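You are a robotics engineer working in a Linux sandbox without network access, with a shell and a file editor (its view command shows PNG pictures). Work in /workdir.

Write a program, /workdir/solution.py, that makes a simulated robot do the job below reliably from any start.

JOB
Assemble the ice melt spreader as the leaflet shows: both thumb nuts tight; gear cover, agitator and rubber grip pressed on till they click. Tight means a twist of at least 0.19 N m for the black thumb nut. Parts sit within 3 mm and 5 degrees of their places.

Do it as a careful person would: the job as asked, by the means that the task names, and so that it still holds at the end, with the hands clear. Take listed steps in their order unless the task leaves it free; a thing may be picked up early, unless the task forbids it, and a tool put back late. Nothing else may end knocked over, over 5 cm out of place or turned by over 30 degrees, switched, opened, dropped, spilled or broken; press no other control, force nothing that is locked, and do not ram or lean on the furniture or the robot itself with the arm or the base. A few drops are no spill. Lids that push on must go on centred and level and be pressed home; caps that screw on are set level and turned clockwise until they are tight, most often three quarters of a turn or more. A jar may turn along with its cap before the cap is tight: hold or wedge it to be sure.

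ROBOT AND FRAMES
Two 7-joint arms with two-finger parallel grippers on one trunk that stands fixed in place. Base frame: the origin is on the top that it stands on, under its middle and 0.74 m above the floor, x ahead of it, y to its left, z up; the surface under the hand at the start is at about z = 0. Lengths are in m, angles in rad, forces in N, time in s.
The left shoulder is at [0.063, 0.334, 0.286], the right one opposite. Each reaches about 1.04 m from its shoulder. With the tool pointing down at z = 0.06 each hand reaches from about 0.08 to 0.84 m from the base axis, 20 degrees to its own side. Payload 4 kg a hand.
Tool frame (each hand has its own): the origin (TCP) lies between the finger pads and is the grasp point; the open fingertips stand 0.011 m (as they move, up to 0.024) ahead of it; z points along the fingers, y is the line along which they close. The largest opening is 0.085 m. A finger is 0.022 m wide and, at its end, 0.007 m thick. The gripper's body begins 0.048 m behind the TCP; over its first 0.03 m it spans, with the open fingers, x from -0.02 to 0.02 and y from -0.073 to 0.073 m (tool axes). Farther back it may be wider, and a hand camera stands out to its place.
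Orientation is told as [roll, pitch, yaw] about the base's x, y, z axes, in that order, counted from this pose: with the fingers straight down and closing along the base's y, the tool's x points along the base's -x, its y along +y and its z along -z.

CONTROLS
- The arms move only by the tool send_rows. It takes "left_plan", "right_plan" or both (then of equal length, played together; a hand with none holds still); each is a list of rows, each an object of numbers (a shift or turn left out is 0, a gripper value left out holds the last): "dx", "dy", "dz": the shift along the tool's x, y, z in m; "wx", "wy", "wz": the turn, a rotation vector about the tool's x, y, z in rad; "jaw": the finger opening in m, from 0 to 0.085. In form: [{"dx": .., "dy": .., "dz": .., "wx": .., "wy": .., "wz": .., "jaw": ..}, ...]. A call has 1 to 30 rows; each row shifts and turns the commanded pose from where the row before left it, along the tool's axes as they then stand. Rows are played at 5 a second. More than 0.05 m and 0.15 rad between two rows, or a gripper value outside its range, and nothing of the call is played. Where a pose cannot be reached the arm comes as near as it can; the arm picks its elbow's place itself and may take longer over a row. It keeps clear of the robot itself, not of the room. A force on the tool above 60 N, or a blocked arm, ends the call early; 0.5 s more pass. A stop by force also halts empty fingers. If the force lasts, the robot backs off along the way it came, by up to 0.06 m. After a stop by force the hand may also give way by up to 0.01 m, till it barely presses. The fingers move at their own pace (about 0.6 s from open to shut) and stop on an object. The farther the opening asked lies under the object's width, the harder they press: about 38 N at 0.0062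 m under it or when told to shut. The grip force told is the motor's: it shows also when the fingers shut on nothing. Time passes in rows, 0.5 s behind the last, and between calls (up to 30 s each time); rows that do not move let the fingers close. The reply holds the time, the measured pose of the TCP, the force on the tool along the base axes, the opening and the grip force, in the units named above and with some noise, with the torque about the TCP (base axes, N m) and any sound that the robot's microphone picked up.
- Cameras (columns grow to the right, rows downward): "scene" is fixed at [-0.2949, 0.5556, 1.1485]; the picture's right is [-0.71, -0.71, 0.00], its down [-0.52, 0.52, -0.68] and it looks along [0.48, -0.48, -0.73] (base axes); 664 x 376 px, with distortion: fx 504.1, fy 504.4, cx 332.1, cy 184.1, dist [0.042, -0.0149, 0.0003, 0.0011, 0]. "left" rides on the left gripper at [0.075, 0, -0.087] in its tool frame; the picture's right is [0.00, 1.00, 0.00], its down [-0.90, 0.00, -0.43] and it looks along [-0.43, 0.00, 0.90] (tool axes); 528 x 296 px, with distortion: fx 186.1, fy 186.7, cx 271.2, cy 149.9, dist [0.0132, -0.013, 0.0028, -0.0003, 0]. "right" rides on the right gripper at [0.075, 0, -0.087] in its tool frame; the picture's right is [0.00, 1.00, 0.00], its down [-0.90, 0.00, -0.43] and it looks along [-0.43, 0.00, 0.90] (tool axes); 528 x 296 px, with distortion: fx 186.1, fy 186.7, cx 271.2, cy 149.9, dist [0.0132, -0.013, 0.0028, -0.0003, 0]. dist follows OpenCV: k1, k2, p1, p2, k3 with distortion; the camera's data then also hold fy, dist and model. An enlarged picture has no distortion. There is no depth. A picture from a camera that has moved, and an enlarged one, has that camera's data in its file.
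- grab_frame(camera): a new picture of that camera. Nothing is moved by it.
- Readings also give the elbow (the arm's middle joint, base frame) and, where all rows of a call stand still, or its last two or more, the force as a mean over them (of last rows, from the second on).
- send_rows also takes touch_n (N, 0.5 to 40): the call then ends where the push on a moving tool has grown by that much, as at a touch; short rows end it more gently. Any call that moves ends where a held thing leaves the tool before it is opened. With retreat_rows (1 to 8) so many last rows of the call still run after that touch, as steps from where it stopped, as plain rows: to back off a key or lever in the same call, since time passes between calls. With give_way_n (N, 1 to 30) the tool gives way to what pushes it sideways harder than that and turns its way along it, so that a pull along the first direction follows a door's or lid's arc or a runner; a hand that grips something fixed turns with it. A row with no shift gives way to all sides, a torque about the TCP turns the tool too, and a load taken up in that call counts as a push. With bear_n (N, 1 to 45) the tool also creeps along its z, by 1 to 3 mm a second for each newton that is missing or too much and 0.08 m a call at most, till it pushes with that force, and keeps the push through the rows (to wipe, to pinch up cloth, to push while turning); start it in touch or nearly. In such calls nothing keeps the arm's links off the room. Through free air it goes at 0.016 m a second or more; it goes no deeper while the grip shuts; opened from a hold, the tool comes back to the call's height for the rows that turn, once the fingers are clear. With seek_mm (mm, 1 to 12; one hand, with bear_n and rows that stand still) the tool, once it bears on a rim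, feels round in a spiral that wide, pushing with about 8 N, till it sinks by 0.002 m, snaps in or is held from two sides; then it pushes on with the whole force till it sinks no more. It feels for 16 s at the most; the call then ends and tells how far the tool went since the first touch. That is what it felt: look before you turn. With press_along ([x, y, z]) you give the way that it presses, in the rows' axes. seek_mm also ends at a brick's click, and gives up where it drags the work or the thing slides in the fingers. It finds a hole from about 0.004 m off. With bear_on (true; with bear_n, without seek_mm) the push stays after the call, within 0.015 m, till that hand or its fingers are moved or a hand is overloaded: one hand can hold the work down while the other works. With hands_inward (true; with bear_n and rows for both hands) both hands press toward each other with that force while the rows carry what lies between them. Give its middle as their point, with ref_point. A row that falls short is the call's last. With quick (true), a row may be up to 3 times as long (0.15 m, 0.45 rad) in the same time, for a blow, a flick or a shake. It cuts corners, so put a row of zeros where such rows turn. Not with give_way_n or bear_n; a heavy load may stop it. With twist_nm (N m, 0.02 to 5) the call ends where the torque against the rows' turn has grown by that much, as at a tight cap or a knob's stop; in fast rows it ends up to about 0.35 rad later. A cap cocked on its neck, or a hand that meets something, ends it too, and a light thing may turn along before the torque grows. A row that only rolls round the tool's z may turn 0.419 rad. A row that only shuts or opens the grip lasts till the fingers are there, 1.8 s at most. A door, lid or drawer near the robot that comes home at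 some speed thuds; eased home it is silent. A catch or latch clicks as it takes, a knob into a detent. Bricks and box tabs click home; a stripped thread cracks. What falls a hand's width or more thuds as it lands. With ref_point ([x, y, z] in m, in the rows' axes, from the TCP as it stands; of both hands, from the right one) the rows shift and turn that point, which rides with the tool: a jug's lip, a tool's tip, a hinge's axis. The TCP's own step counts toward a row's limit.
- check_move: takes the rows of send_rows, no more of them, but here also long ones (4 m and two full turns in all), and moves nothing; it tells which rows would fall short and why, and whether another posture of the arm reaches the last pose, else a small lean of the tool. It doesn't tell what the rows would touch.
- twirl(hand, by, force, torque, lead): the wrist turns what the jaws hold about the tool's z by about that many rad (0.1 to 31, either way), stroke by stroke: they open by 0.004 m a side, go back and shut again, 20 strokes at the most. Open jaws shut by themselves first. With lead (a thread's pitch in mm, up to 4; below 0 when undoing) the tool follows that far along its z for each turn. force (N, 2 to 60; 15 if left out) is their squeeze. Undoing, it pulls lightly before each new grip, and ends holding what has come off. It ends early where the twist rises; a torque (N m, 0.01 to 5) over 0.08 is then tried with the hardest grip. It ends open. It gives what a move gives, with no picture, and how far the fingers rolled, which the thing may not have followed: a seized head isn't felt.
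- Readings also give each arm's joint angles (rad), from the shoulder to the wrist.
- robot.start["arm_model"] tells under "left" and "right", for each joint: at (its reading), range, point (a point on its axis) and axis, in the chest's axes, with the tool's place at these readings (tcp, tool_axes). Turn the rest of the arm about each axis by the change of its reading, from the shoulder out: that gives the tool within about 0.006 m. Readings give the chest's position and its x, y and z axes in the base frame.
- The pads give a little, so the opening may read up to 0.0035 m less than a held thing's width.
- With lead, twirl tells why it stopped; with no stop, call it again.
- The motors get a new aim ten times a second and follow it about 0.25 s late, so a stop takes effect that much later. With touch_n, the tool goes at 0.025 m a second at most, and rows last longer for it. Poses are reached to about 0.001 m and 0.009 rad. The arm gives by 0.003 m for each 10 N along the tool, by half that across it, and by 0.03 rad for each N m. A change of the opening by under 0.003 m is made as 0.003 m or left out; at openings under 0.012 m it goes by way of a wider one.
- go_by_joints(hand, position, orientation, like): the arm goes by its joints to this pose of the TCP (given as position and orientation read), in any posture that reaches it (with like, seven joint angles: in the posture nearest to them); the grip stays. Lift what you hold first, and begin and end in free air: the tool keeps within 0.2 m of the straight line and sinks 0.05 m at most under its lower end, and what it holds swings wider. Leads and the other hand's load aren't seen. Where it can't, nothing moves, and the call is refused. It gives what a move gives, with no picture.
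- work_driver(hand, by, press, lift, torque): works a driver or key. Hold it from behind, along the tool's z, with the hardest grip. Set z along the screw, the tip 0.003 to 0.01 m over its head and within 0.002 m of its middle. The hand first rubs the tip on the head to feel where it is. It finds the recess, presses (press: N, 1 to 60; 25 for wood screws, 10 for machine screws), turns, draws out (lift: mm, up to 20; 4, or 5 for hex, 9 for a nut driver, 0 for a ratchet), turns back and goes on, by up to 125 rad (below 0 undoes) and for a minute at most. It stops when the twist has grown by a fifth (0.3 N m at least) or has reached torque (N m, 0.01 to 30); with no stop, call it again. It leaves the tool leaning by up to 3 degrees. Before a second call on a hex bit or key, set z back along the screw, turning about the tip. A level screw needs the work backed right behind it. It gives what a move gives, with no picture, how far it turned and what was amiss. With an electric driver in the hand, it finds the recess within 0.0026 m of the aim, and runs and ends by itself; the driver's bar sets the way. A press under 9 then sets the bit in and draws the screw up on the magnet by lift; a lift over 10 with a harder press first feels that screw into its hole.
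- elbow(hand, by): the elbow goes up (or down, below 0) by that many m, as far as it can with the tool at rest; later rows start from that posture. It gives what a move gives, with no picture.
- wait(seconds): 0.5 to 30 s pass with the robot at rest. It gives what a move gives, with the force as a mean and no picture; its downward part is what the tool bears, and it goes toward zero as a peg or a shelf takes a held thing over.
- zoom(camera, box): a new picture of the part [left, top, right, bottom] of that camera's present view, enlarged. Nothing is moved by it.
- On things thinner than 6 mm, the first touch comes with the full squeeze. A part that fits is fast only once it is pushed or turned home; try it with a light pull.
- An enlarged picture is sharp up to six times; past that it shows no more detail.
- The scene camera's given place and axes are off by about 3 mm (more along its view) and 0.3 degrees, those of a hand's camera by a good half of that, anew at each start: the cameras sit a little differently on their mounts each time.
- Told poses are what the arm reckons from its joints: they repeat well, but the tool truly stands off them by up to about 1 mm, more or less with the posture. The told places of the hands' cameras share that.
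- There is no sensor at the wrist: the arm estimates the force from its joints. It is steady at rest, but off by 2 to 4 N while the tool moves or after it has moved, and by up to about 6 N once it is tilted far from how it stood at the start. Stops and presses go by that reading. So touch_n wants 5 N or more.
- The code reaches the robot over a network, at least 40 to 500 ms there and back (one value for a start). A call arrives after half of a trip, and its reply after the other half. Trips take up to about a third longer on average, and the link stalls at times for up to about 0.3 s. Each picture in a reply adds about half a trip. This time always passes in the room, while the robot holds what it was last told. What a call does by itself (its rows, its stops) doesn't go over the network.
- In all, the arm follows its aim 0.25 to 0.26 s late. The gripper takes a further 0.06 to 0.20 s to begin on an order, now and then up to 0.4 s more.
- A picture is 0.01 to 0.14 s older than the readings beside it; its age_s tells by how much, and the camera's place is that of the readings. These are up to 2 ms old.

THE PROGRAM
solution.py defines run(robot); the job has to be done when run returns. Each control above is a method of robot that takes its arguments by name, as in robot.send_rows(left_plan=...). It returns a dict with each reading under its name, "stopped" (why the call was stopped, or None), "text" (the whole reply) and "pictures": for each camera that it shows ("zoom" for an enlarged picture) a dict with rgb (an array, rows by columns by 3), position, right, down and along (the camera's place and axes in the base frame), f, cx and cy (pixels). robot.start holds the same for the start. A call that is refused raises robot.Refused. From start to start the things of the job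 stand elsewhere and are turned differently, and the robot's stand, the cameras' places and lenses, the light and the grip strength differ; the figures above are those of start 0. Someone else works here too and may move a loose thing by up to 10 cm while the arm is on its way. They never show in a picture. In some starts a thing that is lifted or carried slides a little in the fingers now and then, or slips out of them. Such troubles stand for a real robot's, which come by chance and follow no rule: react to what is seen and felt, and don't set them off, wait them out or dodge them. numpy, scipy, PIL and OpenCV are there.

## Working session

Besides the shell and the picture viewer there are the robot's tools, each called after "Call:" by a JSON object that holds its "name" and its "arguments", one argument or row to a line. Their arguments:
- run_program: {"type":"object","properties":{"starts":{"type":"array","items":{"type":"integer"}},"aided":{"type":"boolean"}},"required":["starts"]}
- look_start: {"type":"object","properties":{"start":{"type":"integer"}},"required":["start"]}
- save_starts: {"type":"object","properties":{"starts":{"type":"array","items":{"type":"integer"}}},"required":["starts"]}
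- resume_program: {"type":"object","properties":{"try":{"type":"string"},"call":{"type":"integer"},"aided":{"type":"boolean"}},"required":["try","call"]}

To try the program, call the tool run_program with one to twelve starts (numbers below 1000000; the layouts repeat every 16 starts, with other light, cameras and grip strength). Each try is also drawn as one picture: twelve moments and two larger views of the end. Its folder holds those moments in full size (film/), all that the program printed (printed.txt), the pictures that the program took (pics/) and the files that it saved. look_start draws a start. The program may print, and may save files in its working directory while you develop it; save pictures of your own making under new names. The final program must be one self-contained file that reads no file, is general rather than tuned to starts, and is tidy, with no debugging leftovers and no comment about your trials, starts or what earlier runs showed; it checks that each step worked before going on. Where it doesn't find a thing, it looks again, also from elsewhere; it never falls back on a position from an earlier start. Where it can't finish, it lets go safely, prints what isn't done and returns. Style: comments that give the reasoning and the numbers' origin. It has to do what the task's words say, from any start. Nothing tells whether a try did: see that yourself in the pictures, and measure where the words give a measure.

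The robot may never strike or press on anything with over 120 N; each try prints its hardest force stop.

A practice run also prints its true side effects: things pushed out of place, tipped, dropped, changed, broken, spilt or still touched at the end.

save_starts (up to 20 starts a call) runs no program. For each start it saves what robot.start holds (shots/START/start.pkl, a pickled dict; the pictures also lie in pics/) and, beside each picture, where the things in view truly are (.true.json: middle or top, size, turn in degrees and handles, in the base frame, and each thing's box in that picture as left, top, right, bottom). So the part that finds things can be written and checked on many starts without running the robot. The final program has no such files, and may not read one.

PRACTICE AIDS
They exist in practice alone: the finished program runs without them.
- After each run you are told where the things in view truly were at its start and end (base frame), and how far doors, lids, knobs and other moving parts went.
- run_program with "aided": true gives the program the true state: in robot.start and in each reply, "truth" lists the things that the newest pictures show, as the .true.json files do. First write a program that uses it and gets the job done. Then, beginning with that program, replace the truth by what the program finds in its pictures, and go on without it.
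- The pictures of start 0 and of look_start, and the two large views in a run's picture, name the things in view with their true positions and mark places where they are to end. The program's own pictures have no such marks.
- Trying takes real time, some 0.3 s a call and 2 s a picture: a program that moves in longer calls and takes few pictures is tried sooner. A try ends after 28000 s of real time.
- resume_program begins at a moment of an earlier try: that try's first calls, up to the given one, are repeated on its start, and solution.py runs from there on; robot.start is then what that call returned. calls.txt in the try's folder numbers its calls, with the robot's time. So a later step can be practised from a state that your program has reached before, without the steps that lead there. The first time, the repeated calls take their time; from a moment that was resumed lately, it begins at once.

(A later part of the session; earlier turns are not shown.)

```bash
cd /workdir; cat src/g_search.py src/h_plan.py
```

```text
# ---------------------------------------------------------------- finding things on the table

# Colours as log(red / green), log(blue / green) and log(green), each less the table's own value, which
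# takes out a camera's cast and gain. Black, grey and white count as one, since shading mixes them up.
COLOURS = {'table': [(0, 0, 0.1), (0, 0, -0.5)], 'wood': [(0.13, -0.09, -0.25)], 'blue': [(-0.42, 0.6, -0.9)],
           'yellow': [(0.17, -0.75, -0.1)], 'orange': [(0.52, -0.26, -0.3)], 'red': [(0.8, 0, -0.9)],
           'plain': [(-0.02, 0.08, -1.2), (-0.05, 0.16, -0.5), (-0.03, 0.14, 0.1)]}


def colour_masks(view, table):
    """For each colour the pixels that have it. table holds points that mostly show the bare top."""
    logs = np.log(view.rgb.astype(np.float32) + 8)
    tint = logs[..., [0, 2, 1]] - logs[..., [1, 1, 1]] * (1, 1, 0)
    x, y = np.round(view.project(table[view.clear(table)])).astype(int).T
    tint -= np.median(tint[y, x], axis=0) if len(x) else 0
    distances = [np.min([np.linalg.norm((tint - sample) * (1, 1, 0.2), axis=2) for sample in samples], axis=0)
                 for samples in COLOURS.values()]
    nearest = np.argmin(distances, axis=0)
    masks = {name: np.uint8(nearest == i) for i, name in enumerate(COLOURS)}
    # Where blue blends into the table's beige, the pixels look grey.
    masks['plain'][cv2.dilate(masks['blue'], np.ones((5, 5))) > 0] = 0
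    # The sieve's ribs are too thin to show a colour, but they are darker than the gaps between them.
    masks['mesh'] = np.uint8(cv2.morphologyEx(logs[..., 1], cv2.MORPH_BLACKHAT, np.ones((9, 9))) > 0.3)
    return masks


def hull(pixels):
    return cv2.convexHull(np.float32(pixels))


def centroid(outline):
    moments = cv2.moments(outline)
    return np.array([moments['m10'], moments['m01']]) / max(moments['m00'], 1e-6)


def patches(mask):
    """The convex outlines of a mask's patches; small gaps are closed, as those between a sieve's ribs."""
    count, labels, stats, _ = cv2.connectedComponentsWithStats(cv2.morphologyEx(mask, cv2.MORPH_CLOSE, np.ones((3, 3))))
    corners = np.array([(0.5, 0), (-0.5, 0), (0, 0.5), (0, -0.5)])[:, None]
    return [hull(np.vstack(np.argwhere(labels == i)[:, ::-1] + corners)) for i in range(1, count) if stats[i, 4] > 12]


def placings(view, patch, thing, mark):
    """Poses in which the thing's mark would cover this patch, with the shares of overlap, the best first."""
    found, area = [], cv2.contourArea(patch)
    for rest in thing.rests():
        for angle in thing.spins(rest):
            T = turn(z=angle) @ rest
            middle = apply(T, mark).mean(0)
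            spot = view.on_level(centroid(patch), middle[2])[0]
            T = shift(*spot - middle) @ T
            outline = hull(view.project(apply(T, mark)))
            if not 0.25 < area / cv2.contourArea(outline) < 4:
                break
            T = shift(*spot - view.on_level(centroid(outline), middle[2])[0]) @ T
            outline = outline + np.float32(centroid(patch) - centroid(outline))
            common = cv2.intersectConvexConvex(outline, patch)[0]
            found.append((common / (area + cv2.contourArea(outline) - common), T))
    found.sort(key=FIRST, reverse=True)
    # A small mark tells nothing of the heading, so all poses that do nearly as well are kept.
    return [entry for entry in found if entry[0] > max(0.4, found[0][0] - (0.12 if mark is thing.outline else 1))]


class Table:
    """The two hands, and the things that they have found."""

    def __init__(self, robot):
        self.robot, self.room = robot, Room()
        self.hands = [Hand(robot, name, self.room) for name in ('left', 'right')]
        self.hands[0].other, self.hands[1].other = self.hands[::-1]
        self.body, self.parts = Body('spreader body', body_shape(), 'blue', 360), part_list()
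        self.holder, self.rest = Loose('spindle holder', holder_shape(), 'wood', 90), Loose('crank rest', rest_shape(), 'wood', 360)
        self.leaflet, self.trunk = Thing('spreader leaflet', leaflet_shape(), 20 * MM), Thing('trunk', trunk_shape(), 10 * MM)
        self.trunk.pose = np.eye(4)
        self.room.things += [self.body, *self.parts, self.holder, self.rest, self.leaflet, self.trunk]

    def mounted(self):
        return [part for part in self.parts if part.fitted is not None]

    def assembly(self, without=None):
        return Group([(self.body.shape, np.eye(4))] + [(p.shape, p.fitted) for p in self.mounted() if p is not without])

    def set_body(self, T):
        self.body.pose = T
        for part in self.mounted():
            part.pose = T @ part.fitted

    def known(self):
        return [thing for thing in self.room.things if thing.pose is not None and not getattr(thing, 'lost', False)]

    def around(self, thing, point):
        """The other things that may hide what lies at this point."""
        return [(other.shape, other.pose) for other in self.known()
                if other is not thing and norm(other.centre() - point) < other.radius + 0.15]

    def top(self, grow=0.0):
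        """Points on the table's top, which is 1.3 m wide and 0.86 m deep, before and beside the leaflet."""
        points = [(x, y, 0) for x in np.arange(-0.68 - grow, 0.05 + grow, 0.03) for y in np.arange(-0.6 - grow, 0.61 + grow, 0.03)]
        return apply(self.leaflet.pose, [p for p in points if p[0] < -0.1 or abs(p[1]) > 0.23])

    def find_leaflet(self):
        """The leaflet is the one tall thing on the table and stands at its far edge, before the wall."""
        shape = self.leaflet.shape
        face = np.array([(-95 + 143 * s, y, 3 + 261 * s) for s in np.linspace(0.05, 0.95, 12) for y in range(-195, 196, 26)]) * MM
        guesses = [turn(z=angle * DEG) @ shift(x, y) for angle in range(-72, 73, 4)
                   for x in np.arange(0.3, 0.9, 0.125) for y in np.arange(-0.5, 0.51, 0.125)]
        for attempt in range(3):
            views = [hand.look() for hand in self.hands] + [View(self.hands[0].call('grab_frame', camera='scene')['pictures']['scene'])]
            found = []
            for _, T in sweep(views, shape, guesses, grid(0.09, 0.015), 0.015, keep=15):
                spins = [spun(T, angle * DEG, T[:3, 3]) for angle in range(-2, 3)]
                score, T = sweep(views, shape, spins, grid(0.016, 0.004), 0.004)[0]
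                # Planks and table edges also make long lines, but only print has edges in all directions.
                busy = [0.0]
                for view in views:
                    x, y = np.round(view.project(apply(T, face)[view.clear(apply(T, face))])).astype(int).T
                    busy += list(view.slopes(0.015 / view.pixel(T[:3, 3]))[:, y, x].min(0))
                found.append((score * min(1, np.percentile(busy, 30) / 0.035), T))
            score, T = max(found, key=FIRST)
            say(f'leaflet {score:.2f}', against(self.leaflet, T))  # DEV
            if score > 0.36 - 0.03 * attempt:
                self.leaflet.pose, self.room.wall = T, T @ shift(0.12)
                return
            # Up and toward its own shoulder a hand meets nothing, and it sees more of the table.
            for hand in self.hands:
                hand.move(shift(*0.06 * (unit((hand.arm.shoulder - hand.tool[:3, 3]) * (1, 1, 0)) + UP)) @ hand.aim)
        raise Trouble('the leaflet is not to be seen')

    def missing(self):
        """The things that are to be looked for, the largest first: they may hold or mimic smaller ones."""
        return sorted([thing for thing in self.room.things if getattr(thing, 'lost', False)], key=lambda thing: -thing.radius)

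    def confirm(self, hand, thing, guesses):
        """Tries the guesses on an enlarged picture, and takes the thing as found if one of them fits."""
        shape = self.assembly() if thing is self.body else thing.shape
        others = self.around(thing, thing.centre(guesses[0]))
        if hand.camera(hand.tool, hand.width).clear(apply(guesses[0], thing.outline), others).mean() < 0.5:
            return
        views = [hand.look(np.vstack([apply(T, thing.outline) for T in guesses]), 10 * MM)]
        found = sweep(views, shape, guesses, grid(12 * MM, 2 * MM), 2 * MM, others, 5)
        share, T = best_fit(views, shape, [T for _, T in found], thing.freedom, thing.fit_frame, others, 4 * MM)
        # The fit may have caught on edges next to the right ones, so its surroundings are tried too.
        if 0.4 < share < 0.85:
            spins = np.arange(-6, 7) * 1.5 * MM / thing.radius
            share, T = locate(views, shape, T, thing.freedom, thing.fit_frame, 9 * MM, spins, others)
        note('find ' + thing.name, share, T, T, views, shape, others)  # DEV
        (say if share > 0.55 else log)(f'  {thing.name.split()[-1]} {share:.2f}', against(thing, T))  # DEV
        if share > thing.plain:
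            thing.pose, thing.lost = T, False
            if thing is self.body:
                self.set_body(T)

    def scan(self, hand):
        """Looks for the missing things where the hand's camera shows patches of their colours."""
        if not hand.calibrated and not hand.held:
            hand.calibrate()
        view = hand.look()
        note('scan', 0, np.eye(4), np.eye(4), [view], Shape(), [])  # DEV
        seen = {colour: patches(mask) for colour, mask in colour_masks(view, self.top()).items() if colour != 'table'}
        spindle, top = self.parts[0], hull(self.top()[:, :2])
        for thing in self.missing():
            taken = [hull(view.project(apply(other.pose, other.outline))) for other in self.known()
                     if (other is not self.rest or thing.colour != 'red') and view.clear(other.centre()[None])[0]]
            free = [patch for patch in seen[thing.colour]
                    if all(cv2.pointPolygonTest(outline, centroid(patch), False) < 0 for outline in taken)]
            options = []
            for found in filter(None, (placings(view, patch, thing, thing.mark) for patch in free)):
                spot = apply(found[0][1], thing.mark).mean(0)
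                if cv2.pointPolygonTest(top, spot[:2], True) > -0.1 and norm(spot - view.eye) < 0.7 \
                        and view.clear(spot[None], [(self.leaflet.shape, self.leaflet.pose)])[0]:
                    options.append((found[0][0], [T for _, T in found]))
            for _, guesses in sorted(options, key=FIRST, reverse=True)[:3]:
                if thing.lost:
                    self.confirm(hand, thing, guesses)
        # The spindle's steel mirrors the table, so it is looked for in its holder.
        if spindle.lost and not self.holder.lost and view.clear(self.holder.centre()[None])[0]:
            self.confirm(hand, spindle, [self.holder.pose @ upright(0, 0, angle * DEG, 5 * MM) for angle in range(0, 30, 5)])

    def covered(self, hand, T, points):
        """Which points the hand's camera would see well, with the tool at T."""
        camera = hand.camera(T, hand.width, hand.load())
        near = np.linalg.norm((points - camera.eye)[:, :2], axis=1) < 0.8 * camera.eye[2]
        return near & camera.inside(camera.project(points), 25) & camera.clear(points)

    def search(self, wanted, near):
        """Looks from place to place till the wanted things are found, first around the point near."""
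        points = self.top()
        interest = 1 / (1 + (np.linalg.norm(points - near, axis=1) / (0.15 if len(wanted) < 3 else 0.6)) ** 2)
        for hand in self.hands:
            seen = self.covered(hand, hand.tool, points)
            if interest[seen].sum() > 0.1 * interest.sum() and hand.tool[2, 3] > 0.2 and any(thing.lost for thing in wanted):
                self.scan(hand)
                interest[seen] *= 0.25
        places = []
        for hand, spot, yaw in itertools.product(self.hands, grid(0.6, 0.12) + (0.39, 0, 0.3), np.arange(4) * np.pi / 2):
            T = shift(*spot) @ turn(z=yaw) @ DOWN
            q = hand.arm.solve(T, 0.3) if any(thing.lost for thing in wanted) else None
            if q is not None and hand.clearance(q, hand.width, load=hand.held and (hand.held, hand.hold)) > 0.04:
                places.append((hand, T, q, self.covered(hand, T, points)))
        for _ in range(10):
            if not places or not any(thing.lost for thing in wanted):
                break
            # A hand that holds a part is left at rest if the other one can do as well.
            worth = [interest[seen].sum() / (4 + norm(q - hand.q) + strain(hand, q) + 6 * bool(hand.held)) for hand, _, q, seen in places]
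            hand, T, _, seen = places.pop(int(np.argmax(worth)))
            try:
                hand.travel(T)
            except Trouble:
                continue
            log('lookout', hand.name, f1(T[:3, 3], n=0), f'{heading(T @ DOWN) / DEG:.0f}')  # DEV
            self.scan(hand)
            interest[seen] *= 0.25

    def find(self, things):
        """Makes sure that these things are found. If one stays missing, another may have been taken for it."""
        for thing, doubt in itertools.product(things, (False, True)):
            if thing.lost:
                near = apply(self.leaflet.pose, (-0.35, 0, 0)) if thing.pose is None else thing.centre()
                for other in self.parts if doubt else []:
                    other.lost |= other.fitted is None and all(hand.held is not other for hand in self.hands)
                # The spindle is found by its holder, and the crank's rest may have been moved along with it.
                self.holder.lost |= thing is self.parts[0]
                self.rest.lost |= thing is self.parts[1]
                self.search([thing], near * (1, 1, 0))
            if thing.lost and doubt:
                raise Trouble(f'the {thing.name} is not to be found')


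# ---------------------------------------------------------------- choosing hands and grasps

HOVER = 0.09        # the hand's height over a grasp when it takes its first close look
EASY, AWKWARD = 2.5, 3.5        # costs of a plan; a hand that leans by 30 degrees costs 2


class Planner(Table):
    """Finds the ways in which the parts can be moved without the hands touching anything else."""

    def __init__(self, robot):
        super().__init__(robot)
        self.passages = {}
        self.mishaps = collections.Counter()        # by hand and part; a hand that has failed costs more

    def over_seat(self, part, seat):
        """How far above its seat a part hangs clear of all that stands under it."""
        own, below = apply(seat, part.outline), self.assembly(part).outline()
        near = cdist(below[:, :2], own[:, :2]).min(1) < 20 * MM
        return max(below[near, 2].max() - own[:, 2].min(), part.guides[0]) + 12 * MM

    def passage(self, hand, T, height, jaw, skip):
        """A cost for going down to the tool pose T from this height above it; infinite without room."""
        key = (hand, skip, round(height, 3), (np.round(T, 4) + 0.0).tobytes())
        if key not in self.passages:
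            q = hand.arm.solve(T, 0.2)
            room = -1 if q is None else hand.line_clearance([raised(T, height), T], jaw, [skip])
            self.passages[key] = np.inf if room < 0 else strain(hand, q) + max(0.0, 1 - room / 0.008)
        return self.passages[key]

    def take_cost(self, hand, part, T, grasp):
        return self.passage(hand, T @ grasp.pose, HOVER, grasp.opening, part)

    def best_seat(self, hand, part, grasp):
        """Of the part's equal seats, the one that the hand reaches best with this grasp, and its cost."""
        height = self.over_seat(part, part.seat) + 5 * MM
        return min(((self.passage(hand, self.body.pose @ seat @ grasp.pose, height, grasp.width + 6 * MM, part), seat)
                    for seat in part.seats()), key=FIRST)

    def can_twirl(self, hand, nut):
        """Whether the hand's camera has room to swing all round while the nut is screwed down."""
        over = self.body.pose @ nut.seat @ pinch(0, nut.width, nut.tips)
        postures = [hand.arm.solve(over @ turn(z=angle * DEG)) for angle in range(0, 360, 20)]
        return all(q is None or hand.clearance(q, 0.04, [nut], avoid=hand.other.shoulder) > 0 for q in postures)

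    def plan(self, part, T, limit=np.inf):
        """The cost, the hand and the grasp with which the part goes best to its seat, from the pose T if given."""
        best = (limit, None, None)
        hands = [hand for hand in self.hands if not isinstance(part, Nut) or self.can_twirl(hand, part)]
        for grasp, hand in itertools.product(sorted(part.grasps(), key=lambda grasp: grasp.cost), hands):
            cost = grasp.cost + self.mishaps[hand, part]
            if cost < best[0] and grasp.fits:
                cost += 0 if T is None else 0.5 * self.take_cost(hand, part, T, grasp)
                if cost < best[0]:
                    best = min(best, (cost + self.best_seat(hand, part, grasp)[0], hand, grasp), key=FIRST)
        return best

    def free_spots(self, part):
        """Empty places on the table between the things on it, first those that both hands reach well."""
        known = [thing for thing in self.room.things if thing.pose is not None]
        table = hull([thing.centre()[:2] for thing in known] + [point[:2] for point in self.top(-0.1)])
        spots = []
        for x, y, _ in grid(0.36, 0.04) + (0.4, 0, 0):
            others = [thing for thing in known if thing is not part]
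            room = min(thing.shape.distance(apply(inv(thing.pose), [(x, y, 0.01), (x, y, 0.1)])).min() for thing in others)
            if room > part.radius + 0.012 and cv2.pointPolygonTest(table, (x, y), False) > 0:
                spots.append((np.hypot(x - 0.4, y) - 3 * min(room - part.radius, 0.05), np.array([x, y, 0])))
        return [spot for _, spot in sorted(spots, key=FIRST)]

    def put_downs(self, part, takes):
        """For each free spot, the ways (cost, hand, grasp, pose) to put the part down there after these takes."""
        lying = part.lying(part.pose)
        for spot in self.free_spots(part)[:25] if takes else []:
            options = []
            for angle in np.arange(12) * 30 * DEG:
                T = shift(*spot) @ turn(z=angle) @ shift(*-part.centre(lying) * (1, 1, 0)) @ lying
                options.append((*min(((c + self.take_cost(h, part, T, g), h, g) for c, h, g in takes), key=FIRST), T))
            yield sorted([option for option in options if option[0] < np.inf], key=FIRST)

    def detour(self, part, limit):
        """A hand, a grasp and a place to put the part down, from where it goes in at a cost below limit."""
        takes = [(grasp.cost + self.mishaps[hand, part] + self.take_cost(hand, part, part.pose, grasp), hand, grasp)
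                 for grasp in part.grasps() for hand in self.hands]
        for options in self.put_downs(part, sorted([take for take in takes if take[0] < np.inf], key=FIRST)[:6]):
            for _, hand, grasp, T in options[:12 if part.period or not part.stands else 1]:
                if self.plan(part, T, limit)[1]:
                    return hand, grasp, T
        return None

    def hardest(self, T, limit):
        """The highest cost of putting any part in, if the bare body stood at T."""
        home, poses, worst = self.body.pose, [part.pose for part in self.parts], 0
        self.body.pose = T
        self.passages.clear()
        for part in self.parts:
            worst = max(worst, self.plan(part, None, limit)[0]) if worst < limit else worst
            part.fitted, part.pose = part.seat, T @ part.seat
        for part, before in zip(self.parts, poses):
            part.fitted, part.pose = None, before
        self.body.pose = home
        self.passages.clear()
        return worst

    def better_stand(self):
        """A hand, a grasp and a pose to push the bare body to, if it stands so close to an arm that a
        part is awkward to put in. The smallest push that helps is taken."""
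        body, others = self.body, [thing for thing in self.known() if thing is not self.body]
        cost = self.hardest(body.pose, 9)
        if cost < AWKWARD:
            return None
        takes = [(grasp.cost + self.passage(hand, body.pose @ grasp.pose, HOVER, grasp.opening, None), hand, grasp)
                 for grasp in body.grasps() for hand in self.hands]
        pushes = itertools.product(grid(45 * MM, 15 * MM), np.array([0, -25, 25, -50, 50]) * DEG)
        best = None
        for offset, angle in sorted(pushes, key=lambda push: norm(push[0]) + 0.03 * abs(push[1])):
            T = shift(*offset) @ spun(body.pose, angle, body.centre())
            swept = np.vstack([apply(between(body.pose, T, share), body.outline) for share in (0.3, 0.6, 1)])
            if cost > EASY and min(thing.shape.distance(apply(inv(thing.pose), swept)).min() for thing in others) > 10 * MM:
                effort, hand, grasp = min(((c + self.take_cost(h, body, T, g), h, g) for c, h, g in takes), key=FIRST)
                found = self.hardest(T, cost - 0.5) if effort < np.inf else cost
                if found < cost - 0.5:
                    cost, best = found, (hand, grasp, T)
        say('stand', cost, best and (best[0].name, f1((best[2] - body.pose)[:2, 3]), wrap(heading(best[2]) - heading(body.pose)) / DEG))  # DEV
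        return best
```

```bash
cd /workdir; sed -n 1,260p src/i_steps.py
```

```text
# ---------------------------------------------------------------- taking a part and putting it in

DITHER = [np.array([np.cos(2.4 * i), np.sin(2.4 * i), 0]) * 0.4 * MM * np.sqrt(max(i - 1, 0)) for i in range(11)]
PITCH = 1.25 * MM   # the studs are M8
TIGHT = 0.23        # N m: the 0.19 asked for, and the noise in the mean of three readings


class Bench(Planner):
    """The assembling of the spreader."""

    def __init__(self, robot):
        super().__init__(robot)
        self.busy = self.hands[0]       # the hand that has worked last

    # -- measuring the assembly

    def fit_body(self, views, radius=5 * MM, without=None):
        """Finds the assembly anew in close views. The table's height is free, as each posture errs."""
        shape, others = self.assembly(without), [(without.shape, without.pose)] if without else []
        freedom = np.array([3 * MM, 3 * MM, 0.5 * MM, 0.002, 0.002, 0.03])
        level = upright(*self.body.pose[:2, 3], heading(self.body.pose))
        # It shows three quarters of its edges as a rule. With fewer, it may have been pushed farther.
        share, T = 0, level
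        for radius, spins in ((radius, np.array([0, -1, 1]) * radius / 0.1), (30 * MM, np.arange(-8, 9) * 3 * DEG)):
            if share < 0.68:
                found = locate(views, shape, level, freedom, lambda T: T @ shift(z=0.06), radius, spins, others)
                share, T = found if found[0] > share + 0.05 else (share, T)
        note('body', share, T, level, views, shape, others)  # DEV
        # Close pictures may show little more than the part in the hand, and then they prove nothing.
        latest, count = support(views[-2:], shape, T, others)
        if share < SURE or (count > 50 and latest < SURE):
            self.body.lose()
            raise Trouble('the spreader body is not where it was')
        self.set_body(T)

    def look_at_body(self, hand, point):
        """A picture of the whole assembly, and a closer one of the place around point."""
        outline = apply(self.body.pose, self.assembly().outline())
        return [hand.look(outline, 5 * MM), hand.look(point, 30 * MM)]

    def fit_spindle(self, views):
        """The spindle stands loose in its bushing, so its lean is measured for itself."""
        spindle = self.parts[0]
        others = [(self.assembly(spindle), self.body.pose)]
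        pivot = self.body.pose @ shift(z=30 * MM)
        fits = []
        for x, y in grid(0.05, 0.025)[:, :2] if len(self.mounted()) < 3 else [(0, 0)]:
            guess = nudge(self.body.pose @ spindle.seat, (0, 0, 0, x, y, 0), pivot)
            T = refine(views, spindle.shape, guess, (0.2 * MM, 0.2 * MM, 0.3 * MM, 0.02, 0.02, 0), pivot, others)
            fits.append((support(views, spindle.shape, T, others)[0], T))
        share, T = max(fits, key=lambda fit: fit[0])
        note('spindle', share, T, self.body.pose @ spindle.seat, views, spindle.shape, others, (0, 0, 0.117))  # DEV
        if share > SURE:
            spindle.pose, spindle.fitted = T, inv(self.body.pose) @ T

    # -- taking

    def fit_part(self, part, views, radius):
        spins = np.array([0, -1, 1]) * radius / 0.08 if part.period or isinstance(part, Grip) else (0.0,)
        others = self.around(part, part.centre())
        share, T = locate(views, part.shape, part.pose, part.freedom, part.fit_frame, radius, spins, others)
        note(part.name, share, T, part.pose, views, part.shape, others)  # DEV
        if support(views[-1:], part.shape, T, others)[0] < SURE:
            part.lose()
            raise Trouble(f'the {part.name} is not where it was')
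        part.pose = T
        # From afar, the two ends of these parts look much alike.
        if isinstance(part, (Cover, Grip)) and radius > 3 * MM:
            other, T = locate(views, part.shape, spun(T, np.pi, part.centre()), part.freedom, part.fit_frame, 4 * MM, (0.0,), others)
            say(f'  flip {share:.2f} {other:.2f}', against(part, part.pose))  # DEV
            if other > share + 0.02:
                part.pose = T
                raise Trouble(f'the {part.name} lies the other way round')

    def grip(self, hand, part, grasp):
        """Goes down on a part, looking at it from three heights, and shuts the fingers on it."""
        hand.travel(raised(part.pose @ grasp.pose, HOVER), [part.pose @ grasp.pose])
        views = []
        for height, radius in ((HOVER, 14 * MM), (0.035, 4 * MM), (0.0, 2 * MM)):
            if height == HOVER:
                hand.jaws(grasp.opening)
            elif height > 0:
                hand.reach(raised(part.pose @ grasp.pose, height))
            else:
                hand.reach(part.pose @ grasp.pose, step=4 * MM, within=0.8 * MM)
            views = views[-1:] + [hand.look(apply(part.pose, part.outline), radius + 4 * MM)]
            self.fit_part(part, views, radius)
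        hand.jaws(max(grasp.width - 9 * MM, 0))
        say(f'width {hand.width / MM:.1f} of {grasp.width / MM:.1f}')  # DEV
        if not hand.jaw + 1.2 * MM < hand.width < grasp.width + 3 * MM:
            part.lose()
            raise Trouble(f'the {part.name} is not between the fingers')

    def take(self, hand, part, grasp):
        """Grips a part and finds how it sits in the fingers."""
        self.grip(hand, part, grasp)
        # The fingers bring what they grip to their middle, and it still stands as high as before.
        hold = inv(hand.tool) @ part.pose
        part.pose = hand.tool @ shift(y=-(hold @ grasp.pose)[1, 3]) @ hold
        hand.held, hand.hold, hand.grasp, part.fitted = part, inv(hand.tool) @ part.pose, grasp, None
        views = [hand.look(apply(part.pose, part.outline), 5 * MM).bare()]
        T = refine(views, hand.held_shape(), part.pose, (1 * MM, 1 * MM, 0.1 * MM, 0.01, 0.01, 0.05), part.fit_frame(part.pose),
                   self.around(part, part.centre()))
        note('gripped', support(views, hand.held_shape(), T, self.around(part, part.centre()))[0], T, part.pose, views, hand.held_shape(), self.around(part, part.centre()), axes=hand.tool)  # DEV
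        hand.hold = hand.first_hold = inv(hand.tool) @ T

    def lift(self, hand):
        hand.move(raised(hand.aim, 0.02), step=5 * MM)
        hand.move(raised(hand.aim, HOVER - 0.02))

    def fit_hold(self, hand, views=()):
        """Measures how the part sits in the fingers. One camera cannot tell a shift along its line of
        sight, so the fit keeps to the hold known so far unless the part has plainly slid or swung down."""
        part = hand.held
        hand.settle()
        known, shape = hand.tool @ hand.first_hold, hand.held_shape()
        views = [view.bare() for view in (hand.look(apply(known, part.outline), 10 * MM), *views)]
        others = [(self.assembly(), self.body.pose)]
        pads = hand.tool @ shift(z=fingertip(hand.width) - 5 * MM)
        frame = shift(*pads[:3, 3])
        freedom = (0.3 * MM, 0.3 * MM, 1.5 * MM, 0.02, 0.02, 0.04)
        down = unit(pads[2, 1] * pads[:3, 1] - UP)
        swings = [nudge(known, (0, 0, 0, 0, angle, 0), pads) for angle in np.arange(-7, 8) * 3 * DEG]
        slid = sweep(views[:1], shape, swings, np.arange(-8, 22)[:, None] * MM * down, 1.5 * MM, others)
        fits = [refine(views, shape, T, freedom, frame, others) for _, T in [(0, known)] + slid]
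        shares = [support(views, shape, T, others)[0] for T in fits]
        best = int(np.argmax(np.array(shares) + 0.1 * (np.arange(len(fits)) == 0)))
        note('hold' + ' SLID' * (best > 0), shares[best], fits[best], known, views, shape, others, axes=hand.tool)  # DEV
        if shares[best] < SURE:
            raise Askew(f'the {part.name} is askew in the fingers')
        part.pose, hand.hold = fits[best], inv(hand.tool) @ fits[best]
        if best > 0:
            hand.first_hold = hand.hold

    # -- putting in

    def target(self, part, seat):
        """The point on the assembly that the part meets first."""
        return apply(self.body.pose, seat[:3, 3] + part.guides[0] * UP + 24 * MM * UP * (part.name == 'gear cover'))

    def viewpoint(self, hand, part, seat):
        """A pose near the one over the seat from which the camera sees past the part in the hand."""
        over = raised(self.body.pose @ seat @ inv(hand.hold), self.over_seat(part, seat))
        spot = self.target(part, seat)
        ring = spot + grid(12 * MM, 4 * MM)
        toward = unit((spot - hand.camera(over, hand.width).eye) * (1, 1, 0))
        across = np.cross(UP, toward)
        options = []
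        for ahead, side, up in itertools.product((0, 0.02, 0.04, 0.06, 0.08), (0, -0.03, 0.03), (0.005, 0.03, 0.06)):
            T = shift(*(ahead * toward + side * across + up * UP)) @ over
            seen = hand.camera(T, hand.width, hand.load()).clear(ring).mean()
            options.append((0.3 * (1 - seen) + ahead + 1.5 * abs(side) + up, T))
        for _, T in sorted(options, key=lambda option: option[0]):
            q = hand.arm.solve(T, 0.15)
            if q is not None and hand.clearance(q, hand.width, load=(part, hand.hold)) > 4 * MM:
                return T
        raise Trouble(f'there is no room to look at the place of the {part.name}')

    def bring(self, hand, part, seat):
        """Carries the part to a little above its first guide, measuring both on the way."""
        hand.travel(self.viewpoint(hand, part, seat), [self.body.pose @ seat @ inv(hand.hold)])
        self.fit_hold(hand)
        if not part.usable(hand.hold):
            raise Askew(f'the {part.name} has slid in the fingers')
        views = self.look_at_body(hand, self.target(part, seat))
        self.fit_body(views, 12 * MM)
        if part.on_spindle:
            self.fit_spindle(views)
        hand.reach(raised(self.body.pose @ seat @ inv(hand.hold), self.over_seat(part, seat)))
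        if self.over_seat(part, seat) > part.guides[0] + 0.03:
            hand.reach(raised(self.body.pose @ seat @ inv(hand.hold), part.guides[0] + 0.02))
        views += self.look_at_body(hand, self.target(part, seat))
        self.fit_body(views, 2 * MM)
        if part.on_spindle:
            self.fit_spindle(views)

    def sight(self, hand):
        """Measures the assembly and the part in the same pictures, so that the camera's errors drop out."""
        part = hand.held
        hand.settle()
        views = [hand.look(apply(self.body.pose, self.assembly().outline()), 5 * MM),
                 hand.look(apply(part.pose, part.outline), 20 * MM)]
        self.fit_body(views, 2 * MM)
        self.fit_hold(hand, views)

    def height(self, hand, seat):
        """How far the part in the hand is above its seat."""
        return hand.held.pose[2, 3] - (self.body.pose @ seat)[2, 3]

    def lower(self, hand, depth, force=6, step=1.5 * MM):
        """Goes down by depth or till the part touches. Tells whether it touched."""
        return bool(hand.move(raised(hand.aim, -depth), step=step, touch_n=force)['stopped'])

    def goal(self, part, seat, guide):
        """The part's pose where it meets this guide; the first may be the top of the leaning spindle."""
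        T = raised(self.body.pose @ seat, guide)
        if part.on_spindle and guide == part.guides[0]:
            T[:2, 3] = apply(self.parts[0].pose, (0, 0, 117 * MM))[:2]
        return T

    def show(self, hand, part, seat, guide, label):  # DEV
        G = self.goal(part, seat, guide); B = self.body.pose[:3, :3]  # DEV
        say(f'{label} h {self.height(hand, seat) / MM:.1f} off {f1(((part.pose - G)[:3, 3] @ B)[:2])} rot {f1(rotvec(part.pose @ inv(G)) @ B, 1 / DEG)}')  # DEV

    def pass_guide(self, hand, part, seat, guide):
        """Brings the part past a guide. Where it lands on it, it is lifted and tried a little aside."""
        # The spindle's chamfer finds a hole from 1.5 mm off, so the tries may lie farther apart there.
        spread = 2.5 if part.on_spindle and guide == part.guides[0] else 1
        for attempt, aside in enumerate(DITHER):
            goal = shift(*spread * aside) @ self.goal(part, seat, guide)
            hand.reach(raised(goal, 2.5 * MM) @ inv(hand.hold), step=3 * MM, point=hand.hold[:3, 3], within=0.4 * MM)
            touched = self.lower(hand, 2.5 * MM + min(4.5 * MM, guide), force=6 + 2 * (attempt > 1), step=0.8 * MM)
            self.show(hand, part, seat, guide, f'  {guide / MM:.0f} ' + ('touch' if touched else 'free'))  # DEV
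            # A nut does not slip over its stud: its thread starts at the very top.
            if isinstance(part, Nut) or self.height(hand, seat) < guide - 2.5 * MM:
                return
            if attempt % 3 == 0:
                self.sight(hand)
                self.show(hand, part, seat, guide, '  seen')  # DEV
        raise Trouble(f'the {part.name} does not go on')

    def hook_on(self, hand, cover, seat):
        """The cover's skirt has 0.3 mm of play on the gearbox, less than the arm can aim. So it is tipped
        by 3 degrees, its low corner is hooked over the gearbox's and drawn against it, which lines the two
        up, and then it is swung level."""
        for side in (-1, 1) * 3:
            out = unit(np.array([-1.0, side, 0]))       # the crank's gear keeps the spindle from leaning to +x
            tip = turn(*np.cross(UP, out) * 3 * DEG)
            start, *moves = (raised(self.body.pose @ seat, height * MM) @ shift(*out * aside * MM) @ T @ inv(hand.hold)
                             for height, aside, T in ((11, 1.7, tip), (5.2, 1.7, tip), (5.2, -1, tip), (1.5, -1, np.eye(4))))
            hand.reach(start, step=3 * MM, point=hand.hold[:3, 3], within=0.5 * MM)
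            for T in moves:
                hand.move(T, step=0.6 * MM, still=1, touch_n=16)
            self.show(hand, cover, seat, 6 * MM, '  hooked')  # DEV
            if cover.clicked or self.height(hand, seat) < 4.4 * MM:
                return
            hand.move(raised(hand.aim, 7 * MM), step=2 * MM)
            self.sight(hand)
        raise Trouble(f'the {cover.name} does not go on')

    def put_in(self, hand, part, seat):
        """Threads the part over its guides."""
        self.bring(hand, part, seat)
        for guide in part.guides:
            if self.height(hand, seat) > guide + 0.03:
                self.lower(hand, self.height(hand, seat) - guide - 8 * MM, step=3 * MM)
                self.sight(hand)
                self.show(hand, part, seat, guide, '  seen')  # DEV
            if isinstance(part, Cover) and guide == part.guides[1]:
                self.hook_on(hand, part, seat)
            else:
                self.pass_guide(hand, part, seat, guide)

    def put_home(self, hand, part, seat):
        """Brings the part down onto its seat, presses or screws it fast, and lets go.
        Gives the height above the seat at which it was felt to stop."""
        if self.height(hand, seat) > 0.025:
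            hand.move(raised(self.body.pose @ seat, 15 * MM) @ inv(hand.hold), step=3 * MM, touch_n=6)
```

```bash
cd /workdir; sed -n 260,500p src/i_steps.py
```

```text
            hand.move(raised(self.body.pose @ seat, 15 * MM) @ inv(hand.hold), step=3 * MM, touch_n=6)
        if not isinstance(part, Nut):
            self.lower(hand, self.height(hand, seat) + 5 * MM)
            self.show(hand, part, seat, 0, 'seat')  # DEV
        for force in (20, 34) if part.clicks else ():
            if not part.clicked:
                self.lower(hand, self.height(hand, seat) + 0.014, force)
                hand.move(hand.tool, still=1)
                self.show(hand, part, seat, 0, f"pressed {force} {part.clicked}")  # DEV
        felt = self.height(hand, seat)
        hand.held, part.fitted = None, inv(self.body.pose) @ part.pose
        if isinstance(part, Nut):
            self.screw_down(hand, part)
        else:
            hand.jaws(hand.width + 7 * MM)
        hand.move(raised(hand.aim, 0.01), step=5 * MM)
        hand.move(raised(hand.aim, 0.05))
        return felt

    def measure(self, hand, part, seat):
        """Finds a part that has been let go at or somewhat above its seat. Gives its offset from that."""
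        views = self.look_at_body(hand, part.centre())
        self.fit_body(views, without=part)
        others, goal = [(self.assembly(part), self.body.pose)], self.body.pose @ seat
        spins = [spun(goal, angle, goal[:3, 3]) for angle in np.arange(-3, 4) * 4 * DEG * part.stands]
        guesses = sweep(views, part.shape, spins, np.arange(0, part.guides[0] + 3 * MM, MM)[:, None] * UP, 1.5 * MM, others, 2)
        fits = [refine(views, part.shape, T, (0.7 * MM, 0.7 * MM, 2 * MM, 0.03, 0.03, 0.1), part.fit_frame(T), others)
                for _, T in [(0, goal)] + guesses]
        share, T = max(((support(views, part.shape, T, others)[0] + 0.03 * (T is fits[0]), T) for T in fits), key=FIRST)
        note('check', share, T, goal, views, part.shape, others, axes=self.body.pose)  # DEV
        if share < SURE:
            part.fitted = None
            part.lose()
            raise Trouble(f'the {part.name} is not at its place')
        part.pose, part.fitted = T, inv(self.body.pose) @ T
        return (T - goal)[:3, 3], rotvec(T @ inv(goal))

    # -- the thumb nuts

    def screw_down(self, hand, nut):
        """Runs the nut down its stud, some six turns, and tightens it."""
        for _ in range(8):
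            # With this light squeeze the fingers slip on a seated nut before they could turn the body along.
            reply = hand.call('twirl', hand=hand.name, by=14, force=12, torque=0.08, lead=PITCH / MM)
            hand.aim = hand.tool
            hand.jaws(nut.width + 14 * MM)
            # The fingers are centred on the nut anew, with the wrist in the middle of its range.
            hand.move(hand.aim @ turn(z=-hand.q[6] * hand.arm.signs[6]))
            height = self.measure(hand, nut, nut.seat)[0][2]
            say(f"twirled {reply['fingers rolled']:.1f} {str(reply['stopped'])[:40]} h {height / MM:.1f}")  # DEV
            if height > nut.guides[0] + 2 * MM:
                raise Trouble(f'the {nut.name} has not caught its thread')
            axis = raised(self.body.pose @ nut.seat, max(height, 0))[:3, 3]
            hand.reach(upright(*axis[:2], heading(hand.aim @ DOWN), axis[2]) @ pinch(0, nut.width, nut.tips + 1), within=0.6 * MM)
            if height < (4 * MM if reply['stopped'] else 0.5 * MM) and self.tighten(hand, nut):
                return
        raise Trouble(f'the {nut.name} does not get tight')

    def tighten(self, hand, nut):
        """Turns the nut on with the hardest grip, and tells whether the twist has reached TIGHT.

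        Under a slow twist the body creeps round on the table, whereas it stands up to brisk strokes of
        0.4 N m, the more so as the hand bears down on it by 3 mm. The twist is read at rest after each
        stroke, as it is too noisy while the arm moves; by then it has eased, so the reading errs low."""

        def stroke():
            hand.move(hand.aim @ turn(z=0.099))
            return hand.twist

        idle, twists = np.mean([stroke() for _ in range(6)]), []
        hand.jaws(0)
        if hand.width < nut.width - 5 * MM:
            raise Trouble(f'the {nut.name} is not between the fingers')
        hand.move(raised(hand.aim, -3 * MM), step=1.5 * MM)
        # Weak fingers slip and bite again on each of the nut's 12 lobes; 16 strokes pass three of those.
        while len(twists) < 16 and np.sum(twists[-3:]) < 3 * TIGHT:
            twists.append(stroke() - idle)
        stroke()        # one more, for good measure
        say(f'grip {hand.reply[hand.name + "_finger_force"]:.0f} idle {idle:.2f} twists', f1(twists, 1, 2), f'Fz {hand.force[2]:.0f}')  # DEV
        hand.move(raised(hand.aim, 3 * MM), step=1.5 * MM)
        hand.jaws(nut.width + 14 * MM)
        return np.sum(twists[-3:]) >= 3 * TIGHT or np.mean(sorted(twists)[-6:]) >= TIGHT

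    # -- the whole job

    def set_down(self, hand, T):
        """Puts the part in the hand down on the table at the pose T."""
        part = hand.held
        hand.travel(raised(T @ inv(hand.hold), HOVER), [T @ inv(hand.hold)])
        with contextlib.suppress(Askew):
            self.fit_hold(hand)
        hand.reach(raised(T @ inv(hand.hold), 15 * MM))
        self.lower(hand, 30 * MM)
        part.pose, hand.held = part.lying(part.pose), None
        hand.jaws(hand.width + 16 * MM)
        hand.move(raised(hand.aim, HOVER))

    def put_aside(self, hand):
        """Frees a hand of its part, on whatever free spot it reaches."""
        self.passages.clear()
        grasp = hand.grasp._replace(pose=inv(hand.hold))
        for options in filter(None, self.put_downs(hand.held, [(0, hand, grasp)])):
            return self.set_down(hand, options[0][-1])
        raise Trouble(f'there is no room to put the {hand.held.name} down')

    def push_body(self, hand, grasp, T):
        self.grip(hand, self.body, grasp)
        hand.move(T @ inv(self.body.pose) @ hand.aim, step=4 * MM, touch_n=20)
        self.set_body(hand.tool @ inv(grasp.pose))
        hand.jaws(grasp.opening)
        self.lift(hand)
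        self.fit_body(self.look_at_body(hand, self.body.centre()), 12 * MM)

    def fetch(self, part):
        """Takes a part up with the hand and the grasp that put it in best."""
        self.passages.clear()
        cost, hand, grasp = self.plan(part, part.pose)
        # Setting a part down and taking it anew is worth it where the hand would lean far.
        detour = cost > AWKWARD and not part.is_on() and (self.detour(part, EASY) or self.detour(part, min(cost - 1, 9)))
        if detour:
            self.busy, grasp, T = detour
            say(f'== {part.name}: detour by {self.busy.name}, tilt {np.degrees(lean(part.pose @ grasp.pose @ DOWN)):.0f} cost {cost:.1f} to {f1(T[:2, 3], n=0)}')  # DEV
            self.take(self.busy, part, grasp)
            self.lift(self.busy)
            self.set_down(self.busy, T)
            self.passages.clear()
            cost, hand, grasp = self.plan(part, part.pose)
        if hand is None:
            raise Trouble(f'no hand can bring the {part.name} to its place')
        say(f'== {part.name}: {hand.name}, tilt {np.degrees(lean(part.pose @ grasp.pose @ DOWN)):.0f} cost {cost:.1f}')  # DEV
        self.busy = hand
        self.take(hand, part, grasp)

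    def install(self, part):
        """One attempt at a part, from wherever it is: on the table, in a hand, or not quite in its place."""
        self.find([self.body, part])
        push = None if self.mounted() or self.busy.held or self.body.pushed else self.better_stand()
        if push:
            self.busy = push[0]
            self.push_body(*push)
            self.body.pushed = True
        was_on = part.is_on()
        if not self.busy.held:
            self.fetch(part)
        hand = self.busy
        cost, seat = self.best_seat(hand, part, hand.grasp)
        if was_on:
            seat = min(part.seats(), key=lambda seat: norm(rotvec(inv(self.body.pose @ seat) @ part.pose)))
            angle = rotvec(self.body.pose @ seat @ inv(part.pose))[2] if part.period else 0
            hand.move(spun(hand.aim, angle, part.pose[:3, 3]), touch_n=8)
        elif cost == np.inf:
            raise Askew(f'the {part.name} cannot be put in as it is held')
        else:
            self.lift(hand)
            self.put_in(hand, part, seat)
        felt = self.put_home(hand, part, seat)
        offset, turned = self.measure(hand, part, seat)
        say(f'checked {f1(offset)} rot {f1(turned, 1 / DEG)}')  # DEV
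        if part.clicks and not part.clicked:
            raise Trouble(f'the {part.name} has not clicked')
        # Touch tells the height to 2 mm and a look from above to 3 mm, whereas a part that has caught
        # on something stands at least 6 mm too high.
        low = part.clicked or (min(felt, offset[2]) < 3 * MM and offset[2] < 6 * MM)
        if not low or norm(offset[:2]) > 2.5 * MM:
            raise Trouble(f'the {part.name} is not home')
        if part.period and abs(turned[2]) > (4 if was_on else 2.8) * DEG:
            raise Trouble(f'the {part.name} is turned')
        part.fitted = seat
        if part is self.parts[0]:
            part.set_shape(spindle_shape(teeth=False))
        hand.jaws(WIDE)

    def rise(self, hand):
        """Takes a hand straight up out of its work, letting go of all but a part that it carries."""
        hand.settle()
        hand.aim = hand.tool
        if hand.held and hand.held.clicked:
            hand.held.fitted, hand.held = inv(self.body.pose) @ hand.held.pose, None
        if not hand.held:
            hand.jaws(hand.width + 8 * MM)
        for _ in range(8):
            if hand.clearance(hand.q, hand.width, load=hand.held and (hand.held, hand.hold)) > 0.04 and hand.tool[2, 3] > 0.2:
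                break
            if hand.arm.solve(raised(hand.aim, 0.04), 0.05) is not None:
                hand.move(raised(hand.aim, 0.04), step=0.01)
        if not hand.held:
            hand.jaws(WIDE)

    def fit(self, part):
        """Gets a part into its place; after each mishap it goes on from what is then seen."""
        trouble = None
        for attempt in range(9):
            try:
                if trouble:
                    self.rise(self.busy)
                    self.mishaps[self.busy, part] += 0.4
                    if self.busy.held and (isinstance(trouble, Askew) or attempt % 2 == 0):
                        self.put_aside(self.busy)
                return self.install(part)
            except Trouble as found:
                trouble = found
                print(f'Mishap: {trouble}.')
                log('MISHAP', trouble, traceback.format_exc())  # DEV
        raise trouble

    def withdraw(self):
        """Leaves the hands empty and clear of the work."""
        hand = self.busy
        with contextlib.suppress(Trouble):
            self.rise(hand)
            if hand.held:
                self.put_aside(hand)
        with contextlib.suppress(Trouble):
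            if hand.held:
                self.lower(hand, hand.tool[2, 3], step=5 * MM)
                hand.held = None
            self.rise(hand)


def run(robot):
    bench = Bench(robot)
    STATE['bench'] = bench; load_truth(robot)  # DEV
    left = list(bench.parts)
    try:
        bench.find_leaflet()
        bench.search(bench.missing(), apply(bench.leaflet.pose, (-0.35, 0, 0)))
        while left:
            bench.fit(left[0])
            left.pop(0)
    except Trouble as trouble:
        print(f'Given up, as {trouble}. Not fitted: {", ".join(part.name for part in left)}.')
    else:
        print('The spreader is assembled.')
    bench.withdraw()
```

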